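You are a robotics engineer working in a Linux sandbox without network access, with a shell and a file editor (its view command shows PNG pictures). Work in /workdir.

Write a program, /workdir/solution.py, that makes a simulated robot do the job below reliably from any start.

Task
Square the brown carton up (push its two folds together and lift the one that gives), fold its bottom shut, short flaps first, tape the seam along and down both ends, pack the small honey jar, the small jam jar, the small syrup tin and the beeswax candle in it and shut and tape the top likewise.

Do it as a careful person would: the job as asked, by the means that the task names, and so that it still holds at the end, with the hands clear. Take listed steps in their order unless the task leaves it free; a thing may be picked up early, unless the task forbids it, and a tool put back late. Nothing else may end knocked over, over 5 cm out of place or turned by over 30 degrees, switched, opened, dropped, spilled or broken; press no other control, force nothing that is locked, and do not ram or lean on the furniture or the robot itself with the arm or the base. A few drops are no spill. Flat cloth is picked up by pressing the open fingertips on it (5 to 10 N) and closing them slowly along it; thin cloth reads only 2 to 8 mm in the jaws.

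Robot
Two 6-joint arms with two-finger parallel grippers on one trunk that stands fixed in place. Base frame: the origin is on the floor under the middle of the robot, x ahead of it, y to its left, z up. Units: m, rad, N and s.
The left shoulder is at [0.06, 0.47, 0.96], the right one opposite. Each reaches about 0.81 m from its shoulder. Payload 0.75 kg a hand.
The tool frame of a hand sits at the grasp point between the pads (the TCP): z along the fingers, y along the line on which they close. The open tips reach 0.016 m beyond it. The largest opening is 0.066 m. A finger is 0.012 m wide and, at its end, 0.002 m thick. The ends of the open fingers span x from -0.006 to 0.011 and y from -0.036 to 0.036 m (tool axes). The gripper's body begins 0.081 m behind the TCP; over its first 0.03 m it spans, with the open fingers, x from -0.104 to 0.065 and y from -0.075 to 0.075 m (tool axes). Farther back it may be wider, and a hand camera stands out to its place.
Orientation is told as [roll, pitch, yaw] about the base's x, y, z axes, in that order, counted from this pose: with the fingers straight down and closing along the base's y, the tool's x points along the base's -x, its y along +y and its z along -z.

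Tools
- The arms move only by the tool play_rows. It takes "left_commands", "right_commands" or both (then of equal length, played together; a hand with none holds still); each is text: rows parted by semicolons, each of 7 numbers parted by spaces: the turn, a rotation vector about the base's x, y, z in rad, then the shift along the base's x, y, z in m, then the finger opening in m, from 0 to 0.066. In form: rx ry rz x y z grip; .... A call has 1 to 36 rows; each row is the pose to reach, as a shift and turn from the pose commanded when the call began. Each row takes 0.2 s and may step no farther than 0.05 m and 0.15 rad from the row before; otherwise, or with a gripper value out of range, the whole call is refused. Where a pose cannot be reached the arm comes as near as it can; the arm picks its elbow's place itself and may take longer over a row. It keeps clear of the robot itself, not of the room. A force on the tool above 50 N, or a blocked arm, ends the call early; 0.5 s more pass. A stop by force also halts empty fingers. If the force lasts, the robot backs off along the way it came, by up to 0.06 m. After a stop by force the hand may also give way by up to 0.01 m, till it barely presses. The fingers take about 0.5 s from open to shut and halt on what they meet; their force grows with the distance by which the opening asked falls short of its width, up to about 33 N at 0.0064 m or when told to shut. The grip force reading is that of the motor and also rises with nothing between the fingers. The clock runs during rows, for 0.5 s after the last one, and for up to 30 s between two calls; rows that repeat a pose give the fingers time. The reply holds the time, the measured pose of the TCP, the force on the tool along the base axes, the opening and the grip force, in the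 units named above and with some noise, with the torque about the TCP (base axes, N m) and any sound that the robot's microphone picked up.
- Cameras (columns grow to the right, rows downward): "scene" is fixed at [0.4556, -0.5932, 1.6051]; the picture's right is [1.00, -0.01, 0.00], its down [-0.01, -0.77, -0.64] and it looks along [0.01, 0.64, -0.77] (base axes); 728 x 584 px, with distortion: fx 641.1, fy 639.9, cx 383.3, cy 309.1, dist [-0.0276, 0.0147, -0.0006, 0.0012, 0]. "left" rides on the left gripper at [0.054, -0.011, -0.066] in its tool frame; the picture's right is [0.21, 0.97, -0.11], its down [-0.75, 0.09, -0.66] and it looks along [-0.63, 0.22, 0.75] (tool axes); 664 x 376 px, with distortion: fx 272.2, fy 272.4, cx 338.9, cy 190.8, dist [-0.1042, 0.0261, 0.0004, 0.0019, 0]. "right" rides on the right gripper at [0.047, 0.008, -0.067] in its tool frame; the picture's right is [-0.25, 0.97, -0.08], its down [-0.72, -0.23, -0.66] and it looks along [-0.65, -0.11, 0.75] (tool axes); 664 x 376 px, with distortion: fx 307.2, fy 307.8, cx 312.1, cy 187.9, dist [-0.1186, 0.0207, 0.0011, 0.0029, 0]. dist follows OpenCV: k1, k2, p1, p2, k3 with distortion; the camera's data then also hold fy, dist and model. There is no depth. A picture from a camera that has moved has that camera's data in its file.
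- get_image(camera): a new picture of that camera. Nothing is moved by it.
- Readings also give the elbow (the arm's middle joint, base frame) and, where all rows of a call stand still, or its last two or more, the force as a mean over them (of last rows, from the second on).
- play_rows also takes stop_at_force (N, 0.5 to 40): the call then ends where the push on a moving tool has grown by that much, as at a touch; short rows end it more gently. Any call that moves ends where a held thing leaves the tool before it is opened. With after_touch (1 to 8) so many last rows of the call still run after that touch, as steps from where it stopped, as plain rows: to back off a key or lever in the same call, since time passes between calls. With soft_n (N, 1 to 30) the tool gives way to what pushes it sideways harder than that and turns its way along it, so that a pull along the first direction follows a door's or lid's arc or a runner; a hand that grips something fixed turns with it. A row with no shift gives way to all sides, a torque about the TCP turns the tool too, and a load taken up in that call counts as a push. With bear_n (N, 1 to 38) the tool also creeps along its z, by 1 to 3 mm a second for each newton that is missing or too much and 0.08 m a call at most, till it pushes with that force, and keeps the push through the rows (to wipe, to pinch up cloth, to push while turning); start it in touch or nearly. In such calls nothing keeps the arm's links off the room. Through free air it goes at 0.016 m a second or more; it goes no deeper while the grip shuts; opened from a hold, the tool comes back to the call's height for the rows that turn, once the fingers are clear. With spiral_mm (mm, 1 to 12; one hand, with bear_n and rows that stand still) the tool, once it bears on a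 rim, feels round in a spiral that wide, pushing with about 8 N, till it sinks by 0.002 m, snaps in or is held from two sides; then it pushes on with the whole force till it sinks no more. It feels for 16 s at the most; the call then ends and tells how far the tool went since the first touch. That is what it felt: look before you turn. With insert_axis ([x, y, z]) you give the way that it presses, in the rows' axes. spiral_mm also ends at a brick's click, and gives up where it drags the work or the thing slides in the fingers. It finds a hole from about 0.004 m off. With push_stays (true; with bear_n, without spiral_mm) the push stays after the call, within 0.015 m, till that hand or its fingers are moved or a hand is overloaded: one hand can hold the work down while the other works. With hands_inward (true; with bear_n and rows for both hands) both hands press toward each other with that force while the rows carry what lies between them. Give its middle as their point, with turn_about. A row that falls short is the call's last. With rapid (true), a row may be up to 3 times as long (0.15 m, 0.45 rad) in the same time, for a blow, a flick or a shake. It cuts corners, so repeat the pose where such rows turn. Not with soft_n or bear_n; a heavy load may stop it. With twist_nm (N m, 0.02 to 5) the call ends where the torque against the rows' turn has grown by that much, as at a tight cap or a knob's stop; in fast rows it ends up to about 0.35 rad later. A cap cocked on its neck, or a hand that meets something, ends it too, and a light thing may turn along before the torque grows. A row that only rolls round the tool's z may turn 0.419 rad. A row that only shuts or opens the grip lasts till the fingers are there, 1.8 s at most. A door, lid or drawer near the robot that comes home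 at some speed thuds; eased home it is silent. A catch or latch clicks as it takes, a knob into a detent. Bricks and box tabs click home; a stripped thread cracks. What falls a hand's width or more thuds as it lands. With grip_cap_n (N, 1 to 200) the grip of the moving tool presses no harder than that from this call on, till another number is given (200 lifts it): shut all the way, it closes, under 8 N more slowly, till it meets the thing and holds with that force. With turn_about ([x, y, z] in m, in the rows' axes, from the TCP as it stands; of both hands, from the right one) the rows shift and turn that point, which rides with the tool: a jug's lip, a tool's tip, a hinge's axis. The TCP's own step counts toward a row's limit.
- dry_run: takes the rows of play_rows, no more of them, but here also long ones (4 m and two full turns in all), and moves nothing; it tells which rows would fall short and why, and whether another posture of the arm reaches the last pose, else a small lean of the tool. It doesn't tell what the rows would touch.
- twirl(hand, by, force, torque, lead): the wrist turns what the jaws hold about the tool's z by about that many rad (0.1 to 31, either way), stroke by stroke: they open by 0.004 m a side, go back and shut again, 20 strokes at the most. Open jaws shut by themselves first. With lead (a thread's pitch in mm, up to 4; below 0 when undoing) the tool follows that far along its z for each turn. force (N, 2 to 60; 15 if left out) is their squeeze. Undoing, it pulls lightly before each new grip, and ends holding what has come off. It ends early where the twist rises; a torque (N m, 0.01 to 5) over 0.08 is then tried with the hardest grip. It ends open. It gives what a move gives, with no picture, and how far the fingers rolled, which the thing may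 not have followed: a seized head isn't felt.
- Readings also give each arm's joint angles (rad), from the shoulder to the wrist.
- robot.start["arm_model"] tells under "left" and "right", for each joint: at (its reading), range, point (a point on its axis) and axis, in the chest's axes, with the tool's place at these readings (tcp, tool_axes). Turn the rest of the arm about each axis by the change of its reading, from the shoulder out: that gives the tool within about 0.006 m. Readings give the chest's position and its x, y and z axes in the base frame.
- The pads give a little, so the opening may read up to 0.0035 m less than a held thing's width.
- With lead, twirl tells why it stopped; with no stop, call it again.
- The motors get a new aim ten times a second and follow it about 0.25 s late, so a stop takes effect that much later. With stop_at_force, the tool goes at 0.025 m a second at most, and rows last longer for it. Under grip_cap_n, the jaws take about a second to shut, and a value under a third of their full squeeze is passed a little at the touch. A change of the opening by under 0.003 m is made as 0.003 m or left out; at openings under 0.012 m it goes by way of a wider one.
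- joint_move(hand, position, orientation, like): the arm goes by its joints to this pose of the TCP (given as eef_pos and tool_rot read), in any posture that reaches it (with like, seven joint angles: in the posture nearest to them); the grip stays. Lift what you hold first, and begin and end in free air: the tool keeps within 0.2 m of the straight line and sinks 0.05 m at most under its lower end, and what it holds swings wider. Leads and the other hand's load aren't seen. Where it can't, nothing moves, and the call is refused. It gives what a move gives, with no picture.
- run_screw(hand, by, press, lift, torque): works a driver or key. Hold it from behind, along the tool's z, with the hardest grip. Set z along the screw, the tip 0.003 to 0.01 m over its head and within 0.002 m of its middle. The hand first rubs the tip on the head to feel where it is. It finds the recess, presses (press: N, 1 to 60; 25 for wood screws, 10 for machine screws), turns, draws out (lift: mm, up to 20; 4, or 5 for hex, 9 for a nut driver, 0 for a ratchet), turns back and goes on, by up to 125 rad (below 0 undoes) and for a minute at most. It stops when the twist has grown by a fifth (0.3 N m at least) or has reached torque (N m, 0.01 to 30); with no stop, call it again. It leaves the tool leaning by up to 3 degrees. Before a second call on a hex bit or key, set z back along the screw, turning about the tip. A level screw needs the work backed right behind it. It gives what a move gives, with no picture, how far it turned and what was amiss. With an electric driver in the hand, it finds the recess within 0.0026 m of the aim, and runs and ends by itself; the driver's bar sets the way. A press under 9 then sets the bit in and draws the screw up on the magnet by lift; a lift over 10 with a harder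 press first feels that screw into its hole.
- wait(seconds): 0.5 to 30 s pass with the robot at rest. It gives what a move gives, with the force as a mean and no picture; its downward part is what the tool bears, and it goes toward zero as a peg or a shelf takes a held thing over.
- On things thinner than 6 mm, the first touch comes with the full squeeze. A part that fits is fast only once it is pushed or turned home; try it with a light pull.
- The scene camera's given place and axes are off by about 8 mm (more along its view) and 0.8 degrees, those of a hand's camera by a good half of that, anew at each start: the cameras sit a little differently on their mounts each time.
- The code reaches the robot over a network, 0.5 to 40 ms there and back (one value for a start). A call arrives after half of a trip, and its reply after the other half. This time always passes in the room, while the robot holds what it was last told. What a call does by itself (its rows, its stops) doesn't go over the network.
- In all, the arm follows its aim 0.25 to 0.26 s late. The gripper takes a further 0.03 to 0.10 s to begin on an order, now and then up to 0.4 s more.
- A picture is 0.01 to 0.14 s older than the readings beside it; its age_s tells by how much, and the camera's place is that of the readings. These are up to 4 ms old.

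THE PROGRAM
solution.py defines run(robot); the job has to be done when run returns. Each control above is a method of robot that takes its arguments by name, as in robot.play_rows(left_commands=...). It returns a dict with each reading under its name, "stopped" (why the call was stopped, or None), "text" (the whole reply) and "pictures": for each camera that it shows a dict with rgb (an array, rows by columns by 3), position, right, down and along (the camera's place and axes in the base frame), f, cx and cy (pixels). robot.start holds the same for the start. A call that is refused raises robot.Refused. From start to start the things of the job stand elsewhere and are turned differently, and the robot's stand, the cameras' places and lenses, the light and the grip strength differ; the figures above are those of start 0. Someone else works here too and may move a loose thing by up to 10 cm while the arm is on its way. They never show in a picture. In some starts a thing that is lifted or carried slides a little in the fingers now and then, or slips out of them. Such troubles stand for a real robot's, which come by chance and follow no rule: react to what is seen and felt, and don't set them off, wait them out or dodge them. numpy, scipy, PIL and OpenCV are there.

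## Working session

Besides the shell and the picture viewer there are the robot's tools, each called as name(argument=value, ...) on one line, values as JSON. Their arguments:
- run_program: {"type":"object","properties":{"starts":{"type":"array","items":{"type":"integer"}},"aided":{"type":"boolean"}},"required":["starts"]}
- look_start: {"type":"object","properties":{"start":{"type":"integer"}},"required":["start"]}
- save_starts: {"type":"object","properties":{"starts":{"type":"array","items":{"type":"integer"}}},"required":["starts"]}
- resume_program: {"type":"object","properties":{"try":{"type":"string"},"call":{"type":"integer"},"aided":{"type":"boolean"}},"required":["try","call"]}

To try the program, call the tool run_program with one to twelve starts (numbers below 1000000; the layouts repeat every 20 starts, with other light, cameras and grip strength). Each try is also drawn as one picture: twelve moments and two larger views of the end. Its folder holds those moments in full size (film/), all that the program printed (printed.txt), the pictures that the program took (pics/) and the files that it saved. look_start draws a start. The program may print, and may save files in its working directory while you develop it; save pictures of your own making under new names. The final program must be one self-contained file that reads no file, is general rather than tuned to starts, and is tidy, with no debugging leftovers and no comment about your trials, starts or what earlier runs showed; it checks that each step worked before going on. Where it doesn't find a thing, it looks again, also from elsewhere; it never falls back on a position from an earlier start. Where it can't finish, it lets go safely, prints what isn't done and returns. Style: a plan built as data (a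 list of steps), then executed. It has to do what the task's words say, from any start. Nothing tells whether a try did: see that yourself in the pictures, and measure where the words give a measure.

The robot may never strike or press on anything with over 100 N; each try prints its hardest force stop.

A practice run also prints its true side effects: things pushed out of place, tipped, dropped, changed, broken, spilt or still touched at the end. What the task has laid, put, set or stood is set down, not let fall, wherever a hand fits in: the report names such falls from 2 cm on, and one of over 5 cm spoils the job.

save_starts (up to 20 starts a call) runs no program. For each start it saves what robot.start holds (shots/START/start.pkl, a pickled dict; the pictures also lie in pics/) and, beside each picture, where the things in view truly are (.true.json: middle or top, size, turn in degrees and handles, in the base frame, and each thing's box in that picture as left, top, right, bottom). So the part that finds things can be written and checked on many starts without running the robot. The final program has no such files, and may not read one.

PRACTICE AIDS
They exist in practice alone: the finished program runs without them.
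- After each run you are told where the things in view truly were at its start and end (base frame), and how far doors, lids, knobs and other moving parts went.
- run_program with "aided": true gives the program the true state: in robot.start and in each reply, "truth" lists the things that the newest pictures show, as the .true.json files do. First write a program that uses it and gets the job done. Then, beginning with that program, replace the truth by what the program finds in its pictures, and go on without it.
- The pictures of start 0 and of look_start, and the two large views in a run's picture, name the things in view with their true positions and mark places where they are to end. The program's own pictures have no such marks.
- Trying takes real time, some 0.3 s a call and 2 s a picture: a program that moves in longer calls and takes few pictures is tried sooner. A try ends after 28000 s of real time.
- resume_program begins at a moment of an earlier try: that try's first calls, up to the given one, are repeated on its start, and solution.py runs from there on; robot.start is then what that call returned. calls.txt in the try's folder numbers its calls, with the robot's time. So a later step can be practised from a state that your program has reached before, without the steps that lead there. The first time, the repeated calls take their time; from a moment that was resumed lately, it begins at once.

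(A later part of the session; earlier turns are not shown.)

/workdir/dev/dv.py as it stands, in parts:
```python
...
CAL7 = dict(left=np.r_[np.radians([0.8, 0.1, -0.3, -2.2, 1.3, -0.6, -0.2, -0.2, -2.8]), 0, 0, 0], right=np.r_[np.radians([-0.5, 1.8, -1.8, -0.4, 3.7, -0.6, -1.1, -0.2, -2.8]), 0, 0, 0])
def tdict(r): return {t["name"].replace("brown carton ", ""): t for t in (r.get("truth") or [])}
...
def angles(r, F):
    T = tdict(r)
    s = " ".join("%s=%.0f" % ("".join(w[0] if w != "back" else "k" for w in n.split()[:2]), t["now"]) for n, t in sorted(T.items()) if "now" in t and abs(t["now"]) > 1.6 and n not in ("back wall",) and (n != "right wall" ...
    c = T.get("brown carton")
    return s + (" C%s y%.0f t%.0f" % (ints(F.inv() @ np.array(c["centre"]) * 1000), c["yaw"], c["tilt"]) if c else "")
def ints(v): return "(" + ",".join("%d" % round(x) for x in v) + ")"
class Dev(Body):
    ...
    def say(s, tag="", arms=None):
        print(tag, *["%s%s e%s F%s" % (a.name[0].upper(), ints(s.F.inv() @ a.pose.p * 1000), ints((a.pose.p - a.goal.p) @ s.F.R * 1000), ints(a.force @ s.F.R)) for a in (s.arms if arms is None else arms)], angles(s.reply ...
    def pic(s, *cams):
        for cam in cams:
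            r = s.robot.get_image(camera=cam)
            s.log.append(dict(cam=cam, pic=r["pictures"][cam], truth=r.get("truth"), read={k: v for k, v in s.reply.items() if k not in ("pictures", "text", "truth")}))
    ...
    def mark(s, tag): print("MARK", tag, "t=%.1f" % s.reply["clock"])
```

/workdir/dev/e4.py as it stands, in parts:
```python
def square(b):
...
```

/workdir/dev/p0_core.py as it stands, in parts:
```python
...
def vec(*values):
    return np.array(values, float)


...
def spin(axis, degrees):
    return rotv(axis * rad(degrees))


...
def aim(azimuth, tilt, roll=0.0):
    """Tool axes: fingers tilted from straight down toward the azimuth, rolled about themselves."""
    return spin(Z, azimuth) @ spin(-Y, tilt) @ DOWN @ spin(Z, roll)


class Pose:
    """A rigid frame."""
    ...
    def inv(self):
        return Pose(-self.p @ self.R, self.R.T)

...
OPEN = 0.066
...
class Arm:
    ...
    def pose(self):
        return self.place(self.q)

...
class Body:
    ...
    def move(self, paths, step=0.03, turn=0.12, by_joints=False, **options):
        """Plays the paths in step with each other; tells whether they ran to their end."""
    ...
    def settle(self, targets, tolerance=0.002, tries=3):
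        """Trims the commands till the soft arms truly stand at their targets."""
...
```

resume_program(try="012_start7", call=22, aided=true)

```text
start 7: the program crashed; ended at 51 s after 3 calls; force stops 1, the hardest at 59 N; side effects: none; picture: runs/013_start7/film.png
truly, at the start (base frame, m): brown carton middle [0.435, 0.008, 0.743], turned -102.0 degrees; small honey jar middle [0.351, 0.247, 0.775], turned -174.0 degrees; brown carton inside top [0.392, 0.017, 0.829], turned -102.0 degrees; small jam jar middle [0.483, 0.26, 0.772], turned 170.0 degrees; small syrup tin middle [0.303, -0.389, 0.776], turned 125.0 degrees; beeswax candle middle [0.565, -0.293, 0.77], turned 32.0 degrees; brown carton left bottom flap middle [0.354, 0.061, 0.75], turned to 0.0 degrees (shut 90.0, open 0.0); brown carton front bottom flap middle [0.343, 0.027, 0.743], turned to 0.0 degrees (shut 90.0, open 0.0); brown carton left wall middle [0.442, 0.042, 0.75], turned to 2.0 degrees (shut 90.0, open 0.0); brown carton back bottom flap middle [0.308, -0.139, 0.752], turned to 0.0 degrees (shut 90.0, open 0.0); brown carton right bottom flap middle [0.305, -0.174, 0.746], turned to -0.0 degrees (shut 90.0, open 0.0); brown carton back wall middle [0.4, -0.158, 0.752], turned to 178.0 degrees (shut 90.0, open 0.0); brown carton left top flap middle [0.53, 0.024, 0.75], turned to 0.0 degrees (shut 90.0, open 0.0); brown carton right wall middle [0.393, -0.193, 0.746], turned to 2.0 degrees (shut 90.0, open 0.0); brown carton front top flap middle [0.527, -0.011, 0.743], turned to 0.0 degrees (shut 90.0, open 0.0); brown carton back top flap middle [0.492, -0.178, 0.752], turned to 0.0 degrees (shut 90.0, open 0.0)
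truly, at the end (base frame, m): brown carton middle [0.441, 0.072, 0.743], turned -98.0 degrees; small honey jar middle [0.38, 0.448, 0.775], turned -140.0 degrees; small jam jar middle [0.501, 0.449, 0.772], turned -167.0 degrees; small syrup tin middle [0.303, -0.389, 0.776], turned 125.0 degrees; beeswax candle middle [0.663, -0.355, 0.77], turned 22.0 degrees; brown carton left wall middle [0.451, 0.139, 0.812], turned to 50.8 degrees (shut 90.0, open 0.0); brown carton back wall middle [0.426, -0.034, 0.878], turned to 129.2 degrees (shut 90.0, open 0.0); brown carton right wall middle [0.416, -0.101, 0.809], turned to 50.8 degrees (shut 90.0, open 0.0); brown carton left top flap middle [0.54, 0.126, 0.812], turned to 0.0 degrees (shut 90.0, open 0.0); brown carton back top flap middle [0.519, -0.047, 0.878], turned to 0.0 degrees (shut 90.0, open 0.0); brown carton left bottom flap middle [0.362, 0.152, 0.812], turned to 0.0 degrees (shut 90.0, open 0.0); brown carton back bottom flap middle [0.333, -0.02, 0.878], turned to 0.0 degrees (shut 90.0, open 0.0); brown carton right top flap middle [0.505, -0.114, 0.809], turned to -0.0 degrees (shut 90.0, open 0.0); brown carton right bottom flap middle [0.327, -0.088, 0.809], turned to -0.0 degrees (shut 90.0, open 0.0); brown carton front bottom flap middle [0.349, 0.086, 0.743], turned to 0.0 degrees (shut 90.0, open 0.0); carton leaflet middle [0.757, 0.004, 0.874], turned -78.0 degrees
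truly, parts that move: brown carton left bottom flap turns from 90 (shut) to 0 (open) degrees: 0 at the start, 0 to 0 on the way, 0 at the end; brown carton front bottom flap turns from 90 (shut) to 0 (open) degrees: 0 at the start, 0 to 0 on the way, 0 at the end; brown carton left wall turns from 90 (shut) to 0 (open) degrees: 2 at the start, 2 to 89.1 on the way, 50.8 at the end; brown carton back bottom flap turns from 90 (shut) to 0 (open) degrees: 0 at the start, 0 to 0 on the way, 0 at the end; brown carton right bottom flap turns from 90 (shut) to 0 (open) degrees: -0 at the start, -0 to -0 on the way, -0 at the end; brown carton back wall turns from 90 (shut) to 0 (open) degrees: 178 at the start, 90.9 to 178 on the way, 129.2 at the end; brown carton left top flap turns from 90 (shut) to 0 (open) degrees: 0 at the start, 0 to 0 on the way, 0 at the end; brown carton right wall turns from 90 (shut) to 0 (open) degrees: 2 at the start, 2 to 89.1 on the way, 50.8 at the end
resumed 012_start7 0.0003
start L(4,135,1) e(-1,6,6) F(-8,9,10) R(3,-222,122) e(3,-10,1) F(-3,-15,6) lw=46 C(3,15,1) y-102 t0
92 R(1,-108,171) e(1,-3,11) F(-3,-7,8) lw=89 C(2,14,2) y-103 t1
free R(0,-107,169) e(0,-2,9) F(-4,-7,5) lw=82 C(-1,39,4) y-102 t1
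TEXT stopped in row 7 (left hand): the force on the tool passed its limit at 59 N (the readings are from after the stop); the commanded pose is now the mea
Traceback (most recent call last):
  File "solution.py", line 318, in run
    b.move({L: [fl(a) for a in np.linspace(max(0, back - 20), top, 6)]}); b.say("push %d" % top, [L])
    ~~~~~~^^^^^^^^^^^^^^^^^^^^^^^^^^^^^^^^^^^^^^^^^^^^^^^^^^^^^^^^^^^^^^
  File "solution.py", line 181, in move
    legs = {arm: self.leg(arm, *now[arm][:2], ends[arm][0], count, by_joints) for arm in paths}
                 ~~~~~~~~^^^^^^^^^^^^^^^^^^^^^^^^^^^^^^^^^^^^^^^^^^^^^^^^^^^^
  File "solution.py", line 203, in leg
    raise Trouble(f"the {arm.name} arm does not reach {end.p.round(3)} (joints {leg[-1].round(2)})")
<run_path>.Trouble: the left arm does not reach [0.362 0.175 0.839] (joints [-0.45  0.46  2.48 -2.29  1.08  3.04])
```

```bash
cd /workdir/dev
cat > e6.py <<'EOF'
ROLLER = vec(0.1415, -0.0505, 0)
def grab(b, tilt=10, at=-0.062):
    L, R = b.arms
    b.move({R: [(Pose((0.45, -0.45, 0.95), aim(-30, 0)), OPEN)]}, by_joints=True); b.pic("right"); b.move({R: [OPEN]})
    g = tdict(b.reply).get("red tape gun", dict(centre=[0.522, -0.478, 0.77], yaw=-63)); G = Pose(g["centre"], spin(Z, g["yaw"]))
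    H = Pose((at, -0.0168, -0.022), aim(0, tilt))
    b.move({R: [(G @ H + Z * 0.07, 0.05)]}, by_joints=True); b.settle({R: G @ H + Z * 0.06})
    b.move({R: [R.goal + Z * -0.058]}); b.settle({R: G @ H}); b.move({R: [0.0] * 4}); print("width", R.width)
    held = R.pose.inv() @ G
    b.keep["held"] = (held.p, held.R); b.keep["G"] = (G.p, G.R)
    b.move({R: [R.goal + Z * 0.15]}, step=0.02)
    return held
def gunsay(b, tag):
    R = b.right; G = R.pose @ Pose(*b.keep["held"]); g = tdict(b.reply).get("red tape gun")
    s = ""
    if g: s = "slip c%s h%s" % (ints(G.inv() @ g["centre"] * 1000), ints((G.inv() @ g["handles"][0] - vec(-.094, -.0168, 0)) * 1000) if "handles" in g else "")
    print(tag, "roller", ints(b.F.inv() @ (G @ ROLLER) * 1000), "e", ints((G @ ROLLER - R.goal @ Pose(*b.keep["held"]) @ ROLLER) @ b.F.R * 1000), "F", ints(R.force @ b.F.R), "w%.1f" % (R.width * 1000), s, angles(b.reply, b.F))
def nose(travel, lean):
    """gun axes: nose down, going along the azimuth travel, handle leading by lean"""
    return spin(Z, travel) @ spin(Y, lean) @ np.column_stack([-Z, -X, Y])
def run(robot):
    b = Dev(robot); L, R = b.arms; F = b.F
    b.move({L: [(Pose((0.35, 0.35, 1.0), aim(-30, 20)), 0.0)]}, by_joints=True)
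    held = grab(b); gunsay(b, "lift"); b.pic("right", "scene")
    def at(x, y, z, lean, travel=90): return F @ Pose((x, y, z), nose(travel, lean)) @ Pose(-ROLLER) @ held.inv()
    b.move({R: [Pose((0.45, -0.35, 1.08), aim(0, 30))]}, by_joints=True); gunsay(b, "up")
    b.move({R: [at(0, -0.25, 0.12, 20)]}, by_joints=True); gunsay(b, "over"); b.pic("right", "scene")
    b.move({R: [at(0, -0.25, 0.05, 20)], L: [F @ Pose((-0.08, 0.09, 0.04), aim(-40, 40))]}, by_joints=True); gunsay(b, "hover")
    b.move({L: [F @ Pose((-0.08, 0.09, -0.002), aim(-40, 40))]}); b.say("hold", [L]); b.mark("hover")
    for z in (0.035, 0.025, 0.018):
        b.move({R: [at(0, -0.25, z, 20)]}); gunsay(b, "dn")
    b.pic("scene")
    for y in (-0.23, -0.2, -0.12):
        b.move({R: [at(0, y, 0.018, 20)]}, step=0.01); gunsay(b, "roll")
    b.pic("scene", "right")
    b.move({R: [at(0, -0.10, 0.07, 20)]}, step=0.01); gunsay(b, "lift"); b.pic("scene", "right")
EOF
./mk p0_core.py dv.py e6.py; python3 mock.py 7
```

```text
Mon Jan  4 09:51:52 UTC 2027
mock ok, 41 s, min wrist 0.00
```

```bash
cd /workdir; ls dev runs my | head -120
```

```text
dev:
a3.py
a4.py
a5.py
a6.py
base.py
cam.py
cn
dv.py
e1.py
e2.py
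e3.py
e4.py
e5.py
e6.py
lay.py
mk
mock.py
mont.py
p0_core.py
plot.py

my:
a.png
b.png
err7.pkl
gun.png
leaf.png
m0.png
m12.png
m18.png
m6.png
s0.png

runs:
002_start6
003_start4
004_start7
005_start7
006_start7
007_start7
008_start7
009_start7
010_start7
011_start7
012_start7
013_start7
```

```bash
cd /workdir/dev; cat p0_core.py; echo ------; cat dv.py; echo -----; cat e4.py; echo -----; cat e6.py; echo ----; cat mk cn
```

```text
import math

import cv2
import numpy as np
from scipy.optimize import least_squares
from scipy.spatial.transform import Rotation

X, Y, Z = np.eye(3)
DOWN = np.diag([-1.0, 1.0, -1.0])
HANDS = ("left", "right")
rad, deg = math.radians, math.degrees


class Trouble(Exception):
    """A step did not do what it should."""


# ---------------------------------------------------------------- geometry

def vec(*values):
    return np.array(values, float)


def norm(v):
    return float(np.linalg.norm(v))


def unit(v):
    return np.asarray(v, float) / norm(v)


def wrap(angle):
    return (angle + np.pi) % (2 * np.pi) - np.pi


def rotv(v):
    return cv2.Rodrigues(np.asarray(v, float))[0]


def logr(turn):
    return Rotation.from_matrix(turn).as_rotvec()


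def spin(axis, degrees):
    return rotv(axis * rad(degrees))


def heading(v):
    return deg(math.atan2(v[1], v[0]))


def aim(azimuth, tilt, roll=0.0):
    """Tool axes: fingers tilted from straight down toward the azimuth, rolled about themselves."""
    return spin(Z, azimuth) @ spin(-Y, tilt) @ DOWN @ spin(Z, roll)


class Pose:
    """A rigid frame."""

    def __init__(self, p=(0, 0, 0), R=np.eye(3)):
        self.p, self.R = np.array(p, float), R

    def __matmul__(self, other):
        if isinstance(other, Pose):
            return Pose(self.p + self.R @ other.p, self.R @ other.R)
        return self.p + np.asarray(other, float) @ self.R.T

    def __add__(self, shift):
        return Pose(self.p + shift, self.R)

    def inv(self):
        return Pose(-self.p @ self.R, self.R.T)

    def blend(self, other, share):
        return Pose(self.p + share * (other.p - self.p), rotv(share * logr(other.R @ self.R.T)) @ self.R)


# ---------------------------------------------------------------- arms

UPPER_ARM, FOREARM, WRIST_TO_TCP, CRANK = 0.30585, 0.3, 0.1998, 0.19595
JOINT_LOW = vec(-3.0, -1.75, 0.33, -3.0, -1.80, -3.02)
JOINT_HIGH = vec(3.0, 1.20, 3.05, 3.0, 2.17, 3.02)
JOINT_PACE = vec(0.07, 0.07, 0.08, 0.11, 0.11, 0.13)
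OPEN = 0.066
TIP = Pose((0.0025, 0, 0.016))


class Arm:
    """One arm. Its poses are those of the point between the fingertips, as they truly lie."""

    def __init__(self, name, start):
        self.name = name
        self.side = 1 if name == "left" else -1
        self.shoulder = vec(0.06, 0.47 * self.side, 0.96)
        self.errors = np.zeros(12)
        self.read(start)
        self.hold_here()
        self.grip = min(self.width, OPEN) if start[name + "_gripper_force"] < 4 else 0.0

    def read(self, reply):
        name = self.name
        self.reading = Pose(reply[name + "_eef_pos"],
                            Rotation.from_euler("xyz", reply[name + "_tool_rot"]).as_matrix() @ DOWN)
        near = np.array(reply[name + "_joint angles"])[[0, 1, 3, 4, 5, 6]]
        near[[0, 3, 5]] *= -self.side
        self.q = self.solve(self.reading, near) if abs(near[4]) > 0.3 and near[2] > 0.6 else near
        self.force = np.array(reply[name + "_contact_force"])
        self.width = reply[name + "_grip_width"]

    def hold_here(self):
        self.sent, self.q_sent = self.reading, self.q

    def chain(self, q):
        """The TCP as the motors would read it at these joint angles."""
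        waist = rotv(Z * q[0])
        forearm = waist @ rotv(Y * (q[1] + q[2]))
        R = forearm @ rotv(Z * q[3]) @ rotv(Y * q[4]) @ rotv(Z * q[5])
        upper = waist @ vec(math.sin(q[1] + CRANK), 0, math.cos(q[1] + CRANK))
        return Pose(self.shoulder + upper * UPPER_ARM + forearm[:, 2] * FOREARM + R[:, 2] * WRIST_TO_TCP, R)

    def solve(self, tcp, near):
        wrist = tcp.p - tcp.R[:, 2] * WRIST_TO_TCP - self.shoulder
        d = min(max(norm(wrist), 0.05), UPPER_ARM + FOREARM - 1e-5)
        waist = math.atan2(wrist[1], wrist[0])
        lift = (math.atan2(norm(wrist[:2]), wrist[2]) - CRANK
                - math.acos((UPPER_ARM ** 2 + d * d - FOREARM ** 2) / (2 * UPPER_ARM * d)))
        elbow = CRANK + math.acos((d * d - UPPER_ARM ** 2 - FOREARM ** 2) / (2 * UPPER_ARM * FOREARM))
        M = (rotv(Z * waist) @ rotv(Y * (lift + elbow))).T @ tcp.R
        twist, bend = math.atan2(M[1, 2], M[0, 2]), math.acos(min(1.0, max(-1.0, M[2, 2])))
        roll = math.atan2(M[2, 1], -M[2, 0])
        return min(vec(waist, lift, elbow, twist, bend, roll),
                   vec(waist, lift, elbow, wrap(twist + np.pi), -bend, wrap(roll + np.pi)),
                   key=lambda q: abs(q[3] - near[3]))

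    def place(self, q, errors=None):
        """The true fingertip pose at these joint readings."""
        e = self.errors if errors is None else errors
        return self.chain(q + e[:6]) @ Pose(R=rotv(e[6:9])) @ TIP + e[9:12]

    def joints(self, pose, near=np.zeros(6)):
        e = self.errors
        return self.solve((pose + -e[9:12]) @ TIP.inv() @ Pose(R=rotv(-e[6:9])), near) - e[:6]

    def reaches(self, pose, near=np.zeros(6), margin=0.0):
        q = self.joints(pose, near)
        return bool(np.all(q > JOINT_LOW + margin) and np.all(q < JOINT_HIGH - margin))

    @property
    def pose(self):
        return self.place(self.q)

    @property
    def goal(self):
        return self.place(self.q_sent)


class Body:
    """Both arms, moved through lists of waypoints: poses, openings, or (pose, opening) pairs."""

    def __init__(self, robot):
        self.robot = robot
        self.left, self.right = (Arm(name, robot.start) for name in HANDS)
        self.arms = (self.left, self.right)
        self.reply = robot.start

    def move(self, paths, step=0.03, turn=0.12, by_joints=False, **options):
        """Plays the paths in step with each other; tells whether they ran to their end."""
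        rows = {arm: [] for arm in paths}
        now = {arm: (arm.goal, arm.q_sent, arm.grip) for arm in paths}
        for i in range(max(map(len, paths.values()))):
            ends = {}
            for arm, path in paths.items():
                point = path[min(i, len(path) - 1)]
                if not isinstance(point, tuple):
                    point = (point, now[arm][2]) if isinstance(point, Pose) else (now[arm][0], point)
                ends[arm] = point
            count = max(math.ceil(max(norm(end.p - now[arm][0].p) / step,
                                      norm(logr(end.R @ now[arm][0].R.T)) / turn, 1) - 1e-3)
                        for arm, (end, _) in ends.items())
            for _ in range(8):
                legs = {arm: self.leg(arm, *now[arm][:2], ends[arm][0], count, by_joints) for arm in paths}
                haste = max(self.haste(arm, [now[arm][1]] + leg) for arm, leg in legs.items())
                if haste <= 1:
                    break
                count = math.ceil(count * min(haste, 1.6))
            else:
                raise Trouble("a path passes a posture that the wrist cannot follow")
            for arm, leg in legs.items():
                rows[arm] += [(q, ends[arm][1]) for q in leg]
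                now[arm] = (ends[arm][0], leg[-1], ends[arm][1])
        return self.play(rows, **options)

    @staticmethod
    def leg(arm, start, q, end, count, by_joints):
        leg = []
        last = arm.joints(end) if by_joints else None
        for i in range(1, count + 1):
            if by_joints:
                leg.append(q + (last - q) * i / count)
            else:
                leg.append(arm.joints(start.blend(end, i / count), leg[-1] if leg else q))
            if np.any(leg[-1] < np.minimum(JOINT_LOW, q - 1e-3)) or np.any(leg[-1] > np.maximum(JOINT_HIGH, q + 1e-3)):
                raise Trouble(f"the {arm.name} arm does not reach {end.p.round(3)} (joints {leg[-1].round(2)})")
        return leg

    @staticmethod
    def haste(arm, leg):
        """The largest step of a leg, as a share of what one row may take."""
        poses = [arm.chain(q) for q in leg]
        return max([np.abs(np.diff(leg, axis=0) / (2 * JOINT_PACE)).max()]
                   + [max(norm(b.p - a.p) / 0.047, norm(logr(b.R @ a.R.T)) / 0.143) for a, b in zip(poses, poses[1:])])

    def play(self, rows, **options):
        for first in range(0, len(next(iter(rows.values()))), 36):
            commands = {}
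            for arm, path in rows.items():
                origin, lines = arm.sent, []
                for arm.q_sent, arm.grip in path[first:first + 36]:
                    arm.sent = arm.chain(arm.q_sent)
                    numbers = [*logr(arm.sent.R @ origin.R.T), *(arm.sent.p - origin.p), arm.grip]
                    lines.append(" ".join(f"{n:.5f}" for n in numbers))
                commands[arm.name + "_commands"] = "; ".join(lines)
            self.take(self.robot.play_rows(**commands, **options))
            if self.reply["stopped"]:
                for arm in rows:
                    arm.hold_here()
                return False
        return True

    def take(self, reply):
        self.reply = reply
        for arm in self.arms:
            arm.read(reply)

    def settle(self, targets, tolerance=0.002, tries=3):
        """Trims the commands till the soft arms truly stand at their targets."""
        for _ in range(tries):
            paths = {}
            for arm, target in targets.items():
                shift, turn = target.p - arm.pose.p, logr(target.R @ arm.pose.R.T)
                if norm(shift) > 0.04:
                    raise Trouble(f"the {arm.name} hand is held up")
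                if norm(shift) > tolerance or norm(turn) > 12 * tolerance:
                    paths[arm] = [Pose(arm.goal.p + 0.9 * shift, rotv(0.8 * turn) @ arm.goal.R)]
            if not paths:
                return
            self.move(paths)

------

np.set_printoptions(suppress=True, linewidth=200)
CAL7 = dict(left=np.r_[np.radians([0.8, 0.1, -0.3, -2.2, 1.3, -0.6, -0.2, -0.2, -2.8]), 0, 0, 0], right=np.r_[np.radians([-0.5, 1.8, -1.8, -0.4, 3.7, -0.6, -1.1, -0.2, -2.8]), 0, 0, 0])
def tdict(r): return {t["name"].replace("brown carton ", ""): t for t in (r.get("truth") or [])}
def flat_frame(T):
    a = np.array(T["back wall"]["pivot"]); b = np.array(T["left wall"]["centre"])
    ey = unit((b - a) * [1, 1, 0]); ex = np.cross(ey, Z); o = a + ey * 0.29; o[2] = a[2] - 0.0095
    return Pose(o, np.column_stack([ex, ey, Z]))
def angles(r, F):
    T = tdict(r)
    s = " ".join("%s=%.0f" % ("".join(w[0] if w != "back" else "k" for w in n.split()[:2]), t["now"]) for n, t in sorted(T.items()) if "now" in t and abs(t["now"]) > 1.6 and n not in ("back wall",) and (n != "right wall" or "left wall" not in T))
    c = T.get("brown carton")
    return s + (" C%s y%.0f t%.0f" % (ints(F.inv() @ np.array(c["centre"]) * 1000), c["yaw"], c["tilt"]) if c else "")
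def ints(v): return "(" + ",".join("%d" % round(x) for x in v) + ")"
class Dev(Body):
    def __init__(s, robot, cal=CAL7):
        super().__init__(robot); s.log = []; s.F = Pose()
        for a in s.arms: a.errors = cal[a.name]
        s.keep = {}; s.resumed = robot.start["clock"] > 0.5
        if s.resumed:
            import glob, pickle
            key = np.r_[robot.start["left_eef_pos"], robot.start["right_eef_pos"]]; best = (9, None)
            for f in sorted(glob.glob("/workdir/runs/*/state.pkl"))[::-1][:40]:
                with open(f, "rb") as fh:
                    while True:
                        try: st = pickle.load(fh)
                        except EOFError: break
                        d = norm(st["key"] - key) + 0.0002 * abs(st["clock"] - robot.start["clock"])
                        if d < best[0]: best = (d, st, f)
            st = best[1]; print("resumed", best[2].split("/")[-2], "%.4f" % best[0]); s.F = Pose(*st["F"]); s.keep = st["keep"]
            for a, (q, p, R, g) in zip(s.arms, st["arms"]): a.q_sent, a.sent, a.grip = q, Pose(p, R), g
        else: s.F = flat_frame(tdict(robot.start))
    def take(s, reply):
        super().take(reply)
        import pickle
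        pickle.dump(dict(clock=reply["clock"], key=np.r_[reply["left_eef_pos"], reply["right_eef_pos"]], F=(s.F.p, s.F.R), keep=s.keep, arms=[(a.q_sent, a.sent.p, a.sent.R, a.grip) if not reply["stopped"] else (a.q, a.reading.p, a.reading.R, a.grip) for a in s.arms], reply={k: v for k, v in reply.items() if k != "pictures"}), open("state.pkl", "ab"))
        odd = [l for l in reply["text"].split("\n") if not l.startswith(("clock", "left_", "right_", "chest", "left joints", "right joints", "stops so"))]
        if odd: print("TEXT", " | ".join(odd)[:150])
    def say(s, tag="", arms=None):
        print(tag, *["%s%s e%s F%s" % (a.name[0].upper(), ints(s.F.inv() @ a.pose.p * 1000), ints((a.pose.p - a.goal.p) @ s.F.R * 1000), ints(a.force @ s.F.R)) for a in (s.arms if arms is None else arms)], angles(s.reply, s.F))
    def pic(s, *cams):
        for cam in cams:
            r = s.robot.get_image(camera=cam)
            s.log.append(dict(cam=cam, pic=r["pictures"][cam], truth=r.get("truth"), read={k: v for k, v in s.reply.items() if k not in ("pictures", "text", "truth")}))
    def save(s):
        import pickle
        pickle.dump(s.log, open("log.pkl", "wb"))
    def shift_item(s, arm, t, to):
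        p = np.array(t["centre"]) + Z * -0.005; to = vec(*to, p[2])
        A = Pose(p, aim(heading(p - arm.shoulder), 15)); B = Pose(to, aim(heading(to - arm.shoulder), 15))
        s.move({arm: [(A + Z * 0.09, OPEN)]}, by_joints=True); t2 = tdict(s.reply)[t["name"]]
        if norm(np.array(t2["centre"]) - t["centre"]) > 0.005: return s.shift_item(arm, t2, to[:2])
        s.move({arm: [A + Z * -0.008]}); s.move({arm: [0.0] * 3})
        s.move({arm: [A + Z * 0.12, B + Z * 0.12, B + Z * -0.008]}); s.move({arm: [OPEN] * 3 + [B + Z * 0.12]})
    def lying(s):
        c = tdict(s.reply)["brown carton"]
        return Pose(np.array(c["centre"]) - Z * 0.0017, spin(Z, c["yaw"] + 90))
    def mark(s, tag): print("MARK", tag, "t=%.1f" % s.reply["clock"])
-----
def square(b):
    L, R = b.arms; T = tdict(b.robot.start); F = b.F
    b.shift_item(L, T["small jam jar"], (0.5, 0.45)); b.shift_item(L, T["small honey jar"], (0.38, 0.45))
    b.shift_item(R, T["beeswax candle"], (0.66, -0.36))
    P = lambda x, y, z, A: F @ Pose((x, y, z), A)
    AL = aim(-90, 45, -90); AR = aim(90, 30, 90)
    b.move({L: [(P(0, 0.14, 0.12, AL), 0.0)], R: [(P(0, -0.30, 0.12, AR), 0.0)]}, by_joints=True)
    tg = {L: P(0, 0.13, 0.012, AL), R: P(0, -0.30, 0.012, AR)}
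    b.move({a: [t] for a, t in tg.items()}); b.settle(tg)
    b.move({L: [L.goal + Z * -0.014], R: [R.goal + Z * -0.008]})
    b.move({R: [R.goal + F.R @ vec(0, 0.028, 0.002)]}, step=0.007)
    arc = lambda a, r=0.158: P(0, -0.11 - r * math.cos(rad(a)), r * math.sin(rad(a)), aim(90, 30 + min(a, 90) * 0.5, 90))
    b.move({R: [arc(a) for a in (5, 10, 20, 30, 40, 50)]}, step=0.012); b.say("50", [R])
    b.move({R: [arc(45, 0.2)]}); b.say("rel", [])
    b.move({R: [arc(20, 0.2), arc(20, 0.16)]}); b.say("rel", [])
    return arc
def run(robot):
    b = Dev(robot); L, R = b.arms
    arc = square(b)
    b.move({R: [arc(a, 0.15) for a in (30, 45, 60)]})
    for a in (75, 90, 100):
        b.move({R: [arc(a, 0.15)]}, step=0.015); b.say("a%d" % a, [R])
        b.move({R: [arc(a - 30, 0.15)]}); b.say("rel", [])
    b.take(robot.wait(seconds=10)); b.say("wait", []); b.pic("scene"); b.mark("sq")
-----
ROLLER = vec(0.1415, -0.0505, 0)
def grab(b, tilt=10, at=-0.062):
    L, R = b.arms
    b.move({R: [(Pose((0.45, -0.45, 0.95), aim(-30, 0)), OPEN)]}, by_joints=True); b.pic("right"); b.move({R: [OPEN]})
    g = tdict(b.reply).get("red tape gun", dict(centre=[0.522, -0.478, 0.77], yaw=-63)); G = Pose(g["centre"], spin(Z, g["yaw"]))
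    H = Pose((at, -0.0168, -0.022), aim(0, tilt))
    b.move({R: [(G @ H + Z * 0.07, 0.05)]}, by_joints=True); b.settle({R: G @ H + Z * 0.06})
    b.move({R: [R.goal + Z * -0.058]}); b.settle({R: G @ H}); b.move({R: [0.0] * 4}); print("width", R.width)
    held = R.pose.inv() @ G
    b.keep["held"] = (held.p, held.R); b.keep["G"] = (G.p, G.R)
    b.move({R: [R.goal + Z * 0.15]}, step=0.02)
    return held
def gunsay(b, tag):
    R = b.right; G = R.pose @ Pose(*b.keep["held"]); g = tdict(b.reply).get("red tape gun")
    s = ""
    if g: s = "slip c%s h%s" % (ints(G.inv() @ g["centre"] * 1000), ints((G.inv() @ g["handles"][0] - vec(-.094, -.0168, 0)) * 1000) if "handles" in g else "")
    print(tag, "roller", ints(b.F.inv() @ (G @ ROLLER) * 1000), "e", ints((G @ ROLLER - R.goal @ Pose(*b.keep["held"]) @ ROLLER) @ b.F.R * 1000), "F", ints(R.force @ b.F.R), "w%.1f" % (R.width * 1000), s, angles(b.reply, b.F))
def nose(travel, lean):
    """gun axes: nose down, going along the azimuth travel, handle leading by lean"""
    return spin(Z, travel) @ spin(Y, lean) @ np.column_stack([-Z, -X, Y])
def run(robot):
    b = Dev(robot); L, R = b.arms; F = b.F
    b.move({L: [(Pose((0.35, 0.35, 1.0), aim(-30, 20)), 0.0)]}, by_joints=True)
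    held = grab(b); gunsay(b, "lift"); b.pic("right", "scene")
    def at(x, y, z, lean, travel=90): return F @ Pose((x, y, z), nose(travel, lean)) @ Pose(-ROLLER) @ held.inv()
    b.move({R: [Pose((0.45, -0.35, 1.08), aim(0, 30))]}, by_joints=True); gunsay(b, "up")
    b.move({R: [at(0, -0.25, 0.12, 20)]}, by_joints=True); gunsay(b, "over"); b.pic("right", "scene")
    b.move({R: [at(0, -0.25, 0.05, 20)], L: [F @ Pose((-0.08, 0.09, 0.04), aim(-40, 40))]}, by_joints=True); gunsay(b, "hover")
    b.move({L: [F @ Pose((-0.08, 0.09, -0.002), aim(-40, 40))]}); b.say("hold", [L]); b.mark("hover")
    for z in (0.035, 0.025, 0.018):
        b.move({R: [at(0, -0.25, z, 20)]}); gunsay(b, "dn")
    b.pic("scene")
    for y in (-0.23, -0.2, -0.12):
        b.move({R: [at(0, y, 0.018, 20)]}, step=0.01); gunsay(b, "roll")
    b.pic("scene", "right")
    b.move({R: [at(0, -0.10, 0.07, 20)]}, step=0.01); gunsay(b, "lift"); b.pic("scene", "right")
----
#!/bin/bash
cd /workdir/dev; cat "$@" > ../solution.py; python3 -m py_compile ../solution.py; date
#!/bin/bash
# cn RUN TIME -> call number; also writes /tmp/st.pkl and runs the mock from there
d=$(ls -d /workdir/runs/$1_*); grep " $2 s" $d/calls.txt | head -1
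python3 - <<PY
import pickle
f=open('$d/state.pkl','rb')
while 1:
    s=pickle.load(f)
    if abs(s['clock']-$2)<0.11: pickle.dump(s['reply'],open('/tmp/st.pkl','wb')); break
PY
n=${d##*start}; python3 /workdir/dev/mock.py $((${n%%_*} % 20)) /tmp/st.pkl
```

View /workdir/start0/pics/000_scene.png

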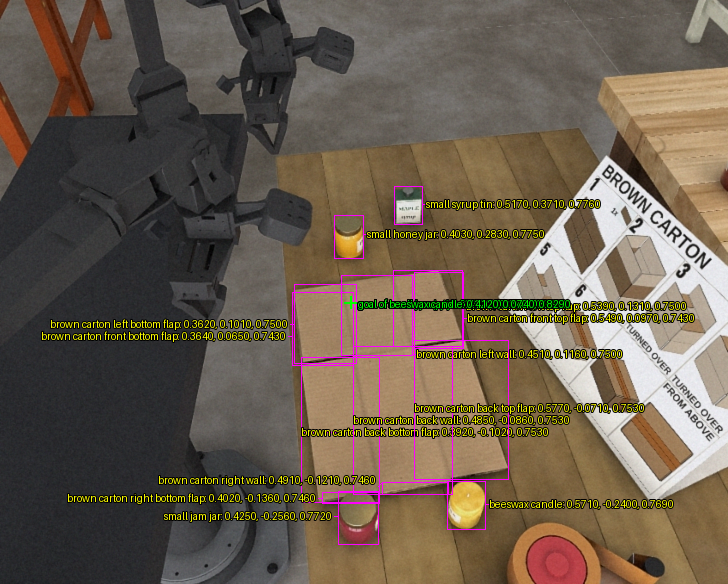

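run_program(starts=[7], aided=true)

```text
start 7: the program ran to its end; ended at 39 s after 33 calls; force stops 0; side effects: gift tape gun is still touched; picture: runs/014_start7/film.png
truly, at the start (base frame, m): brown carton middle [0.435, 0.008, 0.743], turned -102.0 degrees; small honey jar middle [0.351, 0.247, 0.775], turned -174.0 degrees; brown carton inside top [0.392, 0.017, 0.829], turned -102.0 degrees; small jam jar middle [0.483, 0.26, 0.772], turned 170.0 degrees; small syrup tin middle [0.303, -0.389, 0.776], turned 125.0 degrees; beeswax candle middle [0.565, -0.293, 0.77], turned 32.0 degrees; brown carton left bottom flap middle [0.354, 0.061, 0.75], turned to 0.0 degrees (shut 90.0, open 0.0); brown carton front bottom flap middle [0.343, 0.027, 0.743], turned to 0.0 degrees (shut 90.0, open 0.0); brown carton left wall middle [0.442, 0.042, 0.75], turned to 2.0 degrees (shut 90.0, open 0.0); brown carton back bottom flap middle [0.308, -0.139, 0.752], turned to 0.0 degrees (shut 90.0, open 0.0); brown carton right bottom flap middle [0.305, -0.174, 0.746], turned to -0.0 degrees (shut 90.0, open 0.0); brown carton back wall middle [0.4, -0.158, 0.752], turned to 178.0 degrees (shut 90.0, open 0.0); brown carton left top flap middle [0.53, 0.024, 0.75], turned to 0.0 degrees (shut 90.0, open 0.0); brown carton right wall middle [0.393, -0.193, 0.746], turned to 2.0 degrees (shut 90.0, open 0.0); brown carton front top flap middle [0.527, -0.011, 0.743], turned to 0.0 degrees (shut 90.0, open 0.0); brown carton back top flap middle [0.492, -0.178, 0.752], turned to 0.0 degrees (shut 90.0, open 0.0)
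truly, at the end (base frame, m): brown carton middle [0.435, 0.008, 0.743], turned -102.0 degrees; small honey jar middle [0.351, 0.247, 0.775], turned -174.0 degrees; brown carton inside top [0.392, 0.017, 0.829], turned -102.0 degrees; small jam jar middle [0.483, 0.26, 0.772], turned 170.0 degrees; small syrup tin middle [0.303, -0.389, 0.776], turned 125.0 degrees; beeswax candle middle [0.565, -0.293, 0.77], turned 32.0 degrees; red tape gun middle [0.337, 0.157, 0.974], turned 37.0 degrees; brown carton left bottom flap middle [0.354, 0.061, 0.75], turned to 0.0 degrees (shut 90.0, open 0.0); brown carton front bottom flap middle [0.343, 0.027, 0.743], turned to 0.0 degrees (shut 90.0, open 0.0); brown carton left wall middle [0.442, 0.042, 0.75], turned to 2.0 degrees (shut 90.0, open 0.0); brown carton left top flap middle [0.53, 0.024, 0.75], turned to 0.0 degrees (shut 90.0, open 0.0); brown carton back bottom flap middle [0.308, -0.139, 0.752], turned to 0.0 degrees (shut 90.0, open 0.0); brown carton front top flap middle [0.527, -0.011, 0.743], turned to 0.0 degrees (shut 90.0, open 0.0); brown carton back wall middle [0.4, -0.158, 0.752], turned to 178.0 degrees (shut 90.0, open 0.0); brown carton right bottom flap middle [0.305, -0.174, 0.746], turned to -0.0 degrees (shut 90.0, open 0.0); brown carton right wall middle [0.393, -0.193, 0.746], turned to 2.0 degrees (shut 90.0, open 0.0)
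truly, parts that move: brown carton left bottom flap turns from 90 (shut) to 0 (open) degrees: 0 at the start, 0 to 0 on the way, 0 at the end; brown carton front bottom flap turns from 90 (shut) to 0 (open) degrees: 0 at the start, 0 to 0 on the way, 0 at the end; brown carton left wall turns from 90 (shut) to 0 (open) degrees: 2 at the start, 2 to 2 on the way, 2 at the end; brown carton back bottom flap turns from 90 (shut) to 0 (open) degrees: 0 at the start, 0 to 0 on the way, 0 at the end; brown carton right bottom flap turns from 90 (shut) to 0 (open) degrees: -0 at the start, -0 to -0 on the way, -0 at the end; brown carton back wall turns from 90 (shut) to 0 (open) degrees: 178 at the start, 178 to 178 on the way, 178 at the end; brown carton left top flap turns from 90 (shut) to 0 (open) degrees: 0 at the start, 0 to 0 on the way, 0 at the end; brown carton right wall turns from 90 (shut) to 0 (open) degrees: 2 at the start, 2 to 2 on the way, 2 at the end
width 0.0218
lift roller (229,-603,156) e (-9,-4,-19) F (1,-1,-10) w21.8 slip c(0,4,-7) h(1,5,0) lw=2 C(0,0,1) y-102 t0
up roller (281,-342,411) e (7,1,-20) F (8,5,1) w21.8 slip c(2,2,-12) h(3,2,-6) lw=2 C(0,0,1) y-102 t0
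over roller (-7,-249,120) e (-7,1,0) F (1,1,-1) w21.8 slip c(4,5,-17) h(5,5,-10) rw=2 C(0,0,1) y-102 t0
TEXT right hand out of reach, approached as far as the arm can: row 24 (row 24: the arm can't take that pose from this posture; short by 0.005 m and 0.087 
TEXT right hand out of reach, approached as far as the arm can: row 1 (row 1: the arm can't take that pose from this posture; short by 0.012 m and 0.122 ra
hover roller (-68,76,315) e (-68,326,265) F (-4,-8,-2) w21.8 slip c(2,-1,-4) h(2,-1,2) lw=2 C(0,0,1) y-102 t0
hold L(-63,228,122) e(17,138,124) F(2,1,4) lw=2 C(0,0,1) y-102 t0
MARK hover t=30.8
TEXT right hand out of reach, approached as far as the arm can: row 1 (row 1: the arm can't take that pose from this posture; short by 0.013 m and 0.0 rad)
dn roller (-69,76,315) e (-69,326,280) F (-3,-7,-1) w21.8 slip c(2,-3,-5) h(2,-2,1) lw=2 C(0,0,1) y-102 t0
TEXT right hand out of reach, approached as far as the arm can: row 1 (row 1: the arm can't take that pose from this posture; short by 0.008 m and 0.0 rad)
dn roller (-69,77,313) e (-69,327,288) F (-4,-6,-1) w21.8 slip c(2,-3,-5) h(2,-2,2) lw=2 C(0,0,1) y-102 t0
dn roller (-69,78,308) e (-69,328,290) F (-3,-5,-1) w21.8 slip c(1,-4,-5) h(2,-3,2) lw=2 C(0,0,1) y-102 t0
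roll roller (-68,94,306) e (-68,324,288) F (-2,-7,0) w21.8 slip c(2,-4,-5) h(1,-4,2) lw=2 C(0,0,1) y-102 t0
roll roller (-64,122,304) e (-64,322,286) F (-4,-9,-2) w21.8 slip c(2,-4,-5) h(3,-3,1) lw=2 C(0,0,1) y-102 t0
roll roller (-35,188,282) e (-35,308,264) F (-1,-25,-5) w21.8 slip c(1,-5,-2) h(0,-2,-1) lw=2 C(0,0,1) y-102 t0
lift roller (-34,209,308) e (-34,309,238) F (-5,-24,-12) w24.0 slip c(1,-14,-6) h(0,3,0) lw=2 C(0,0,1) y-102 t0
```

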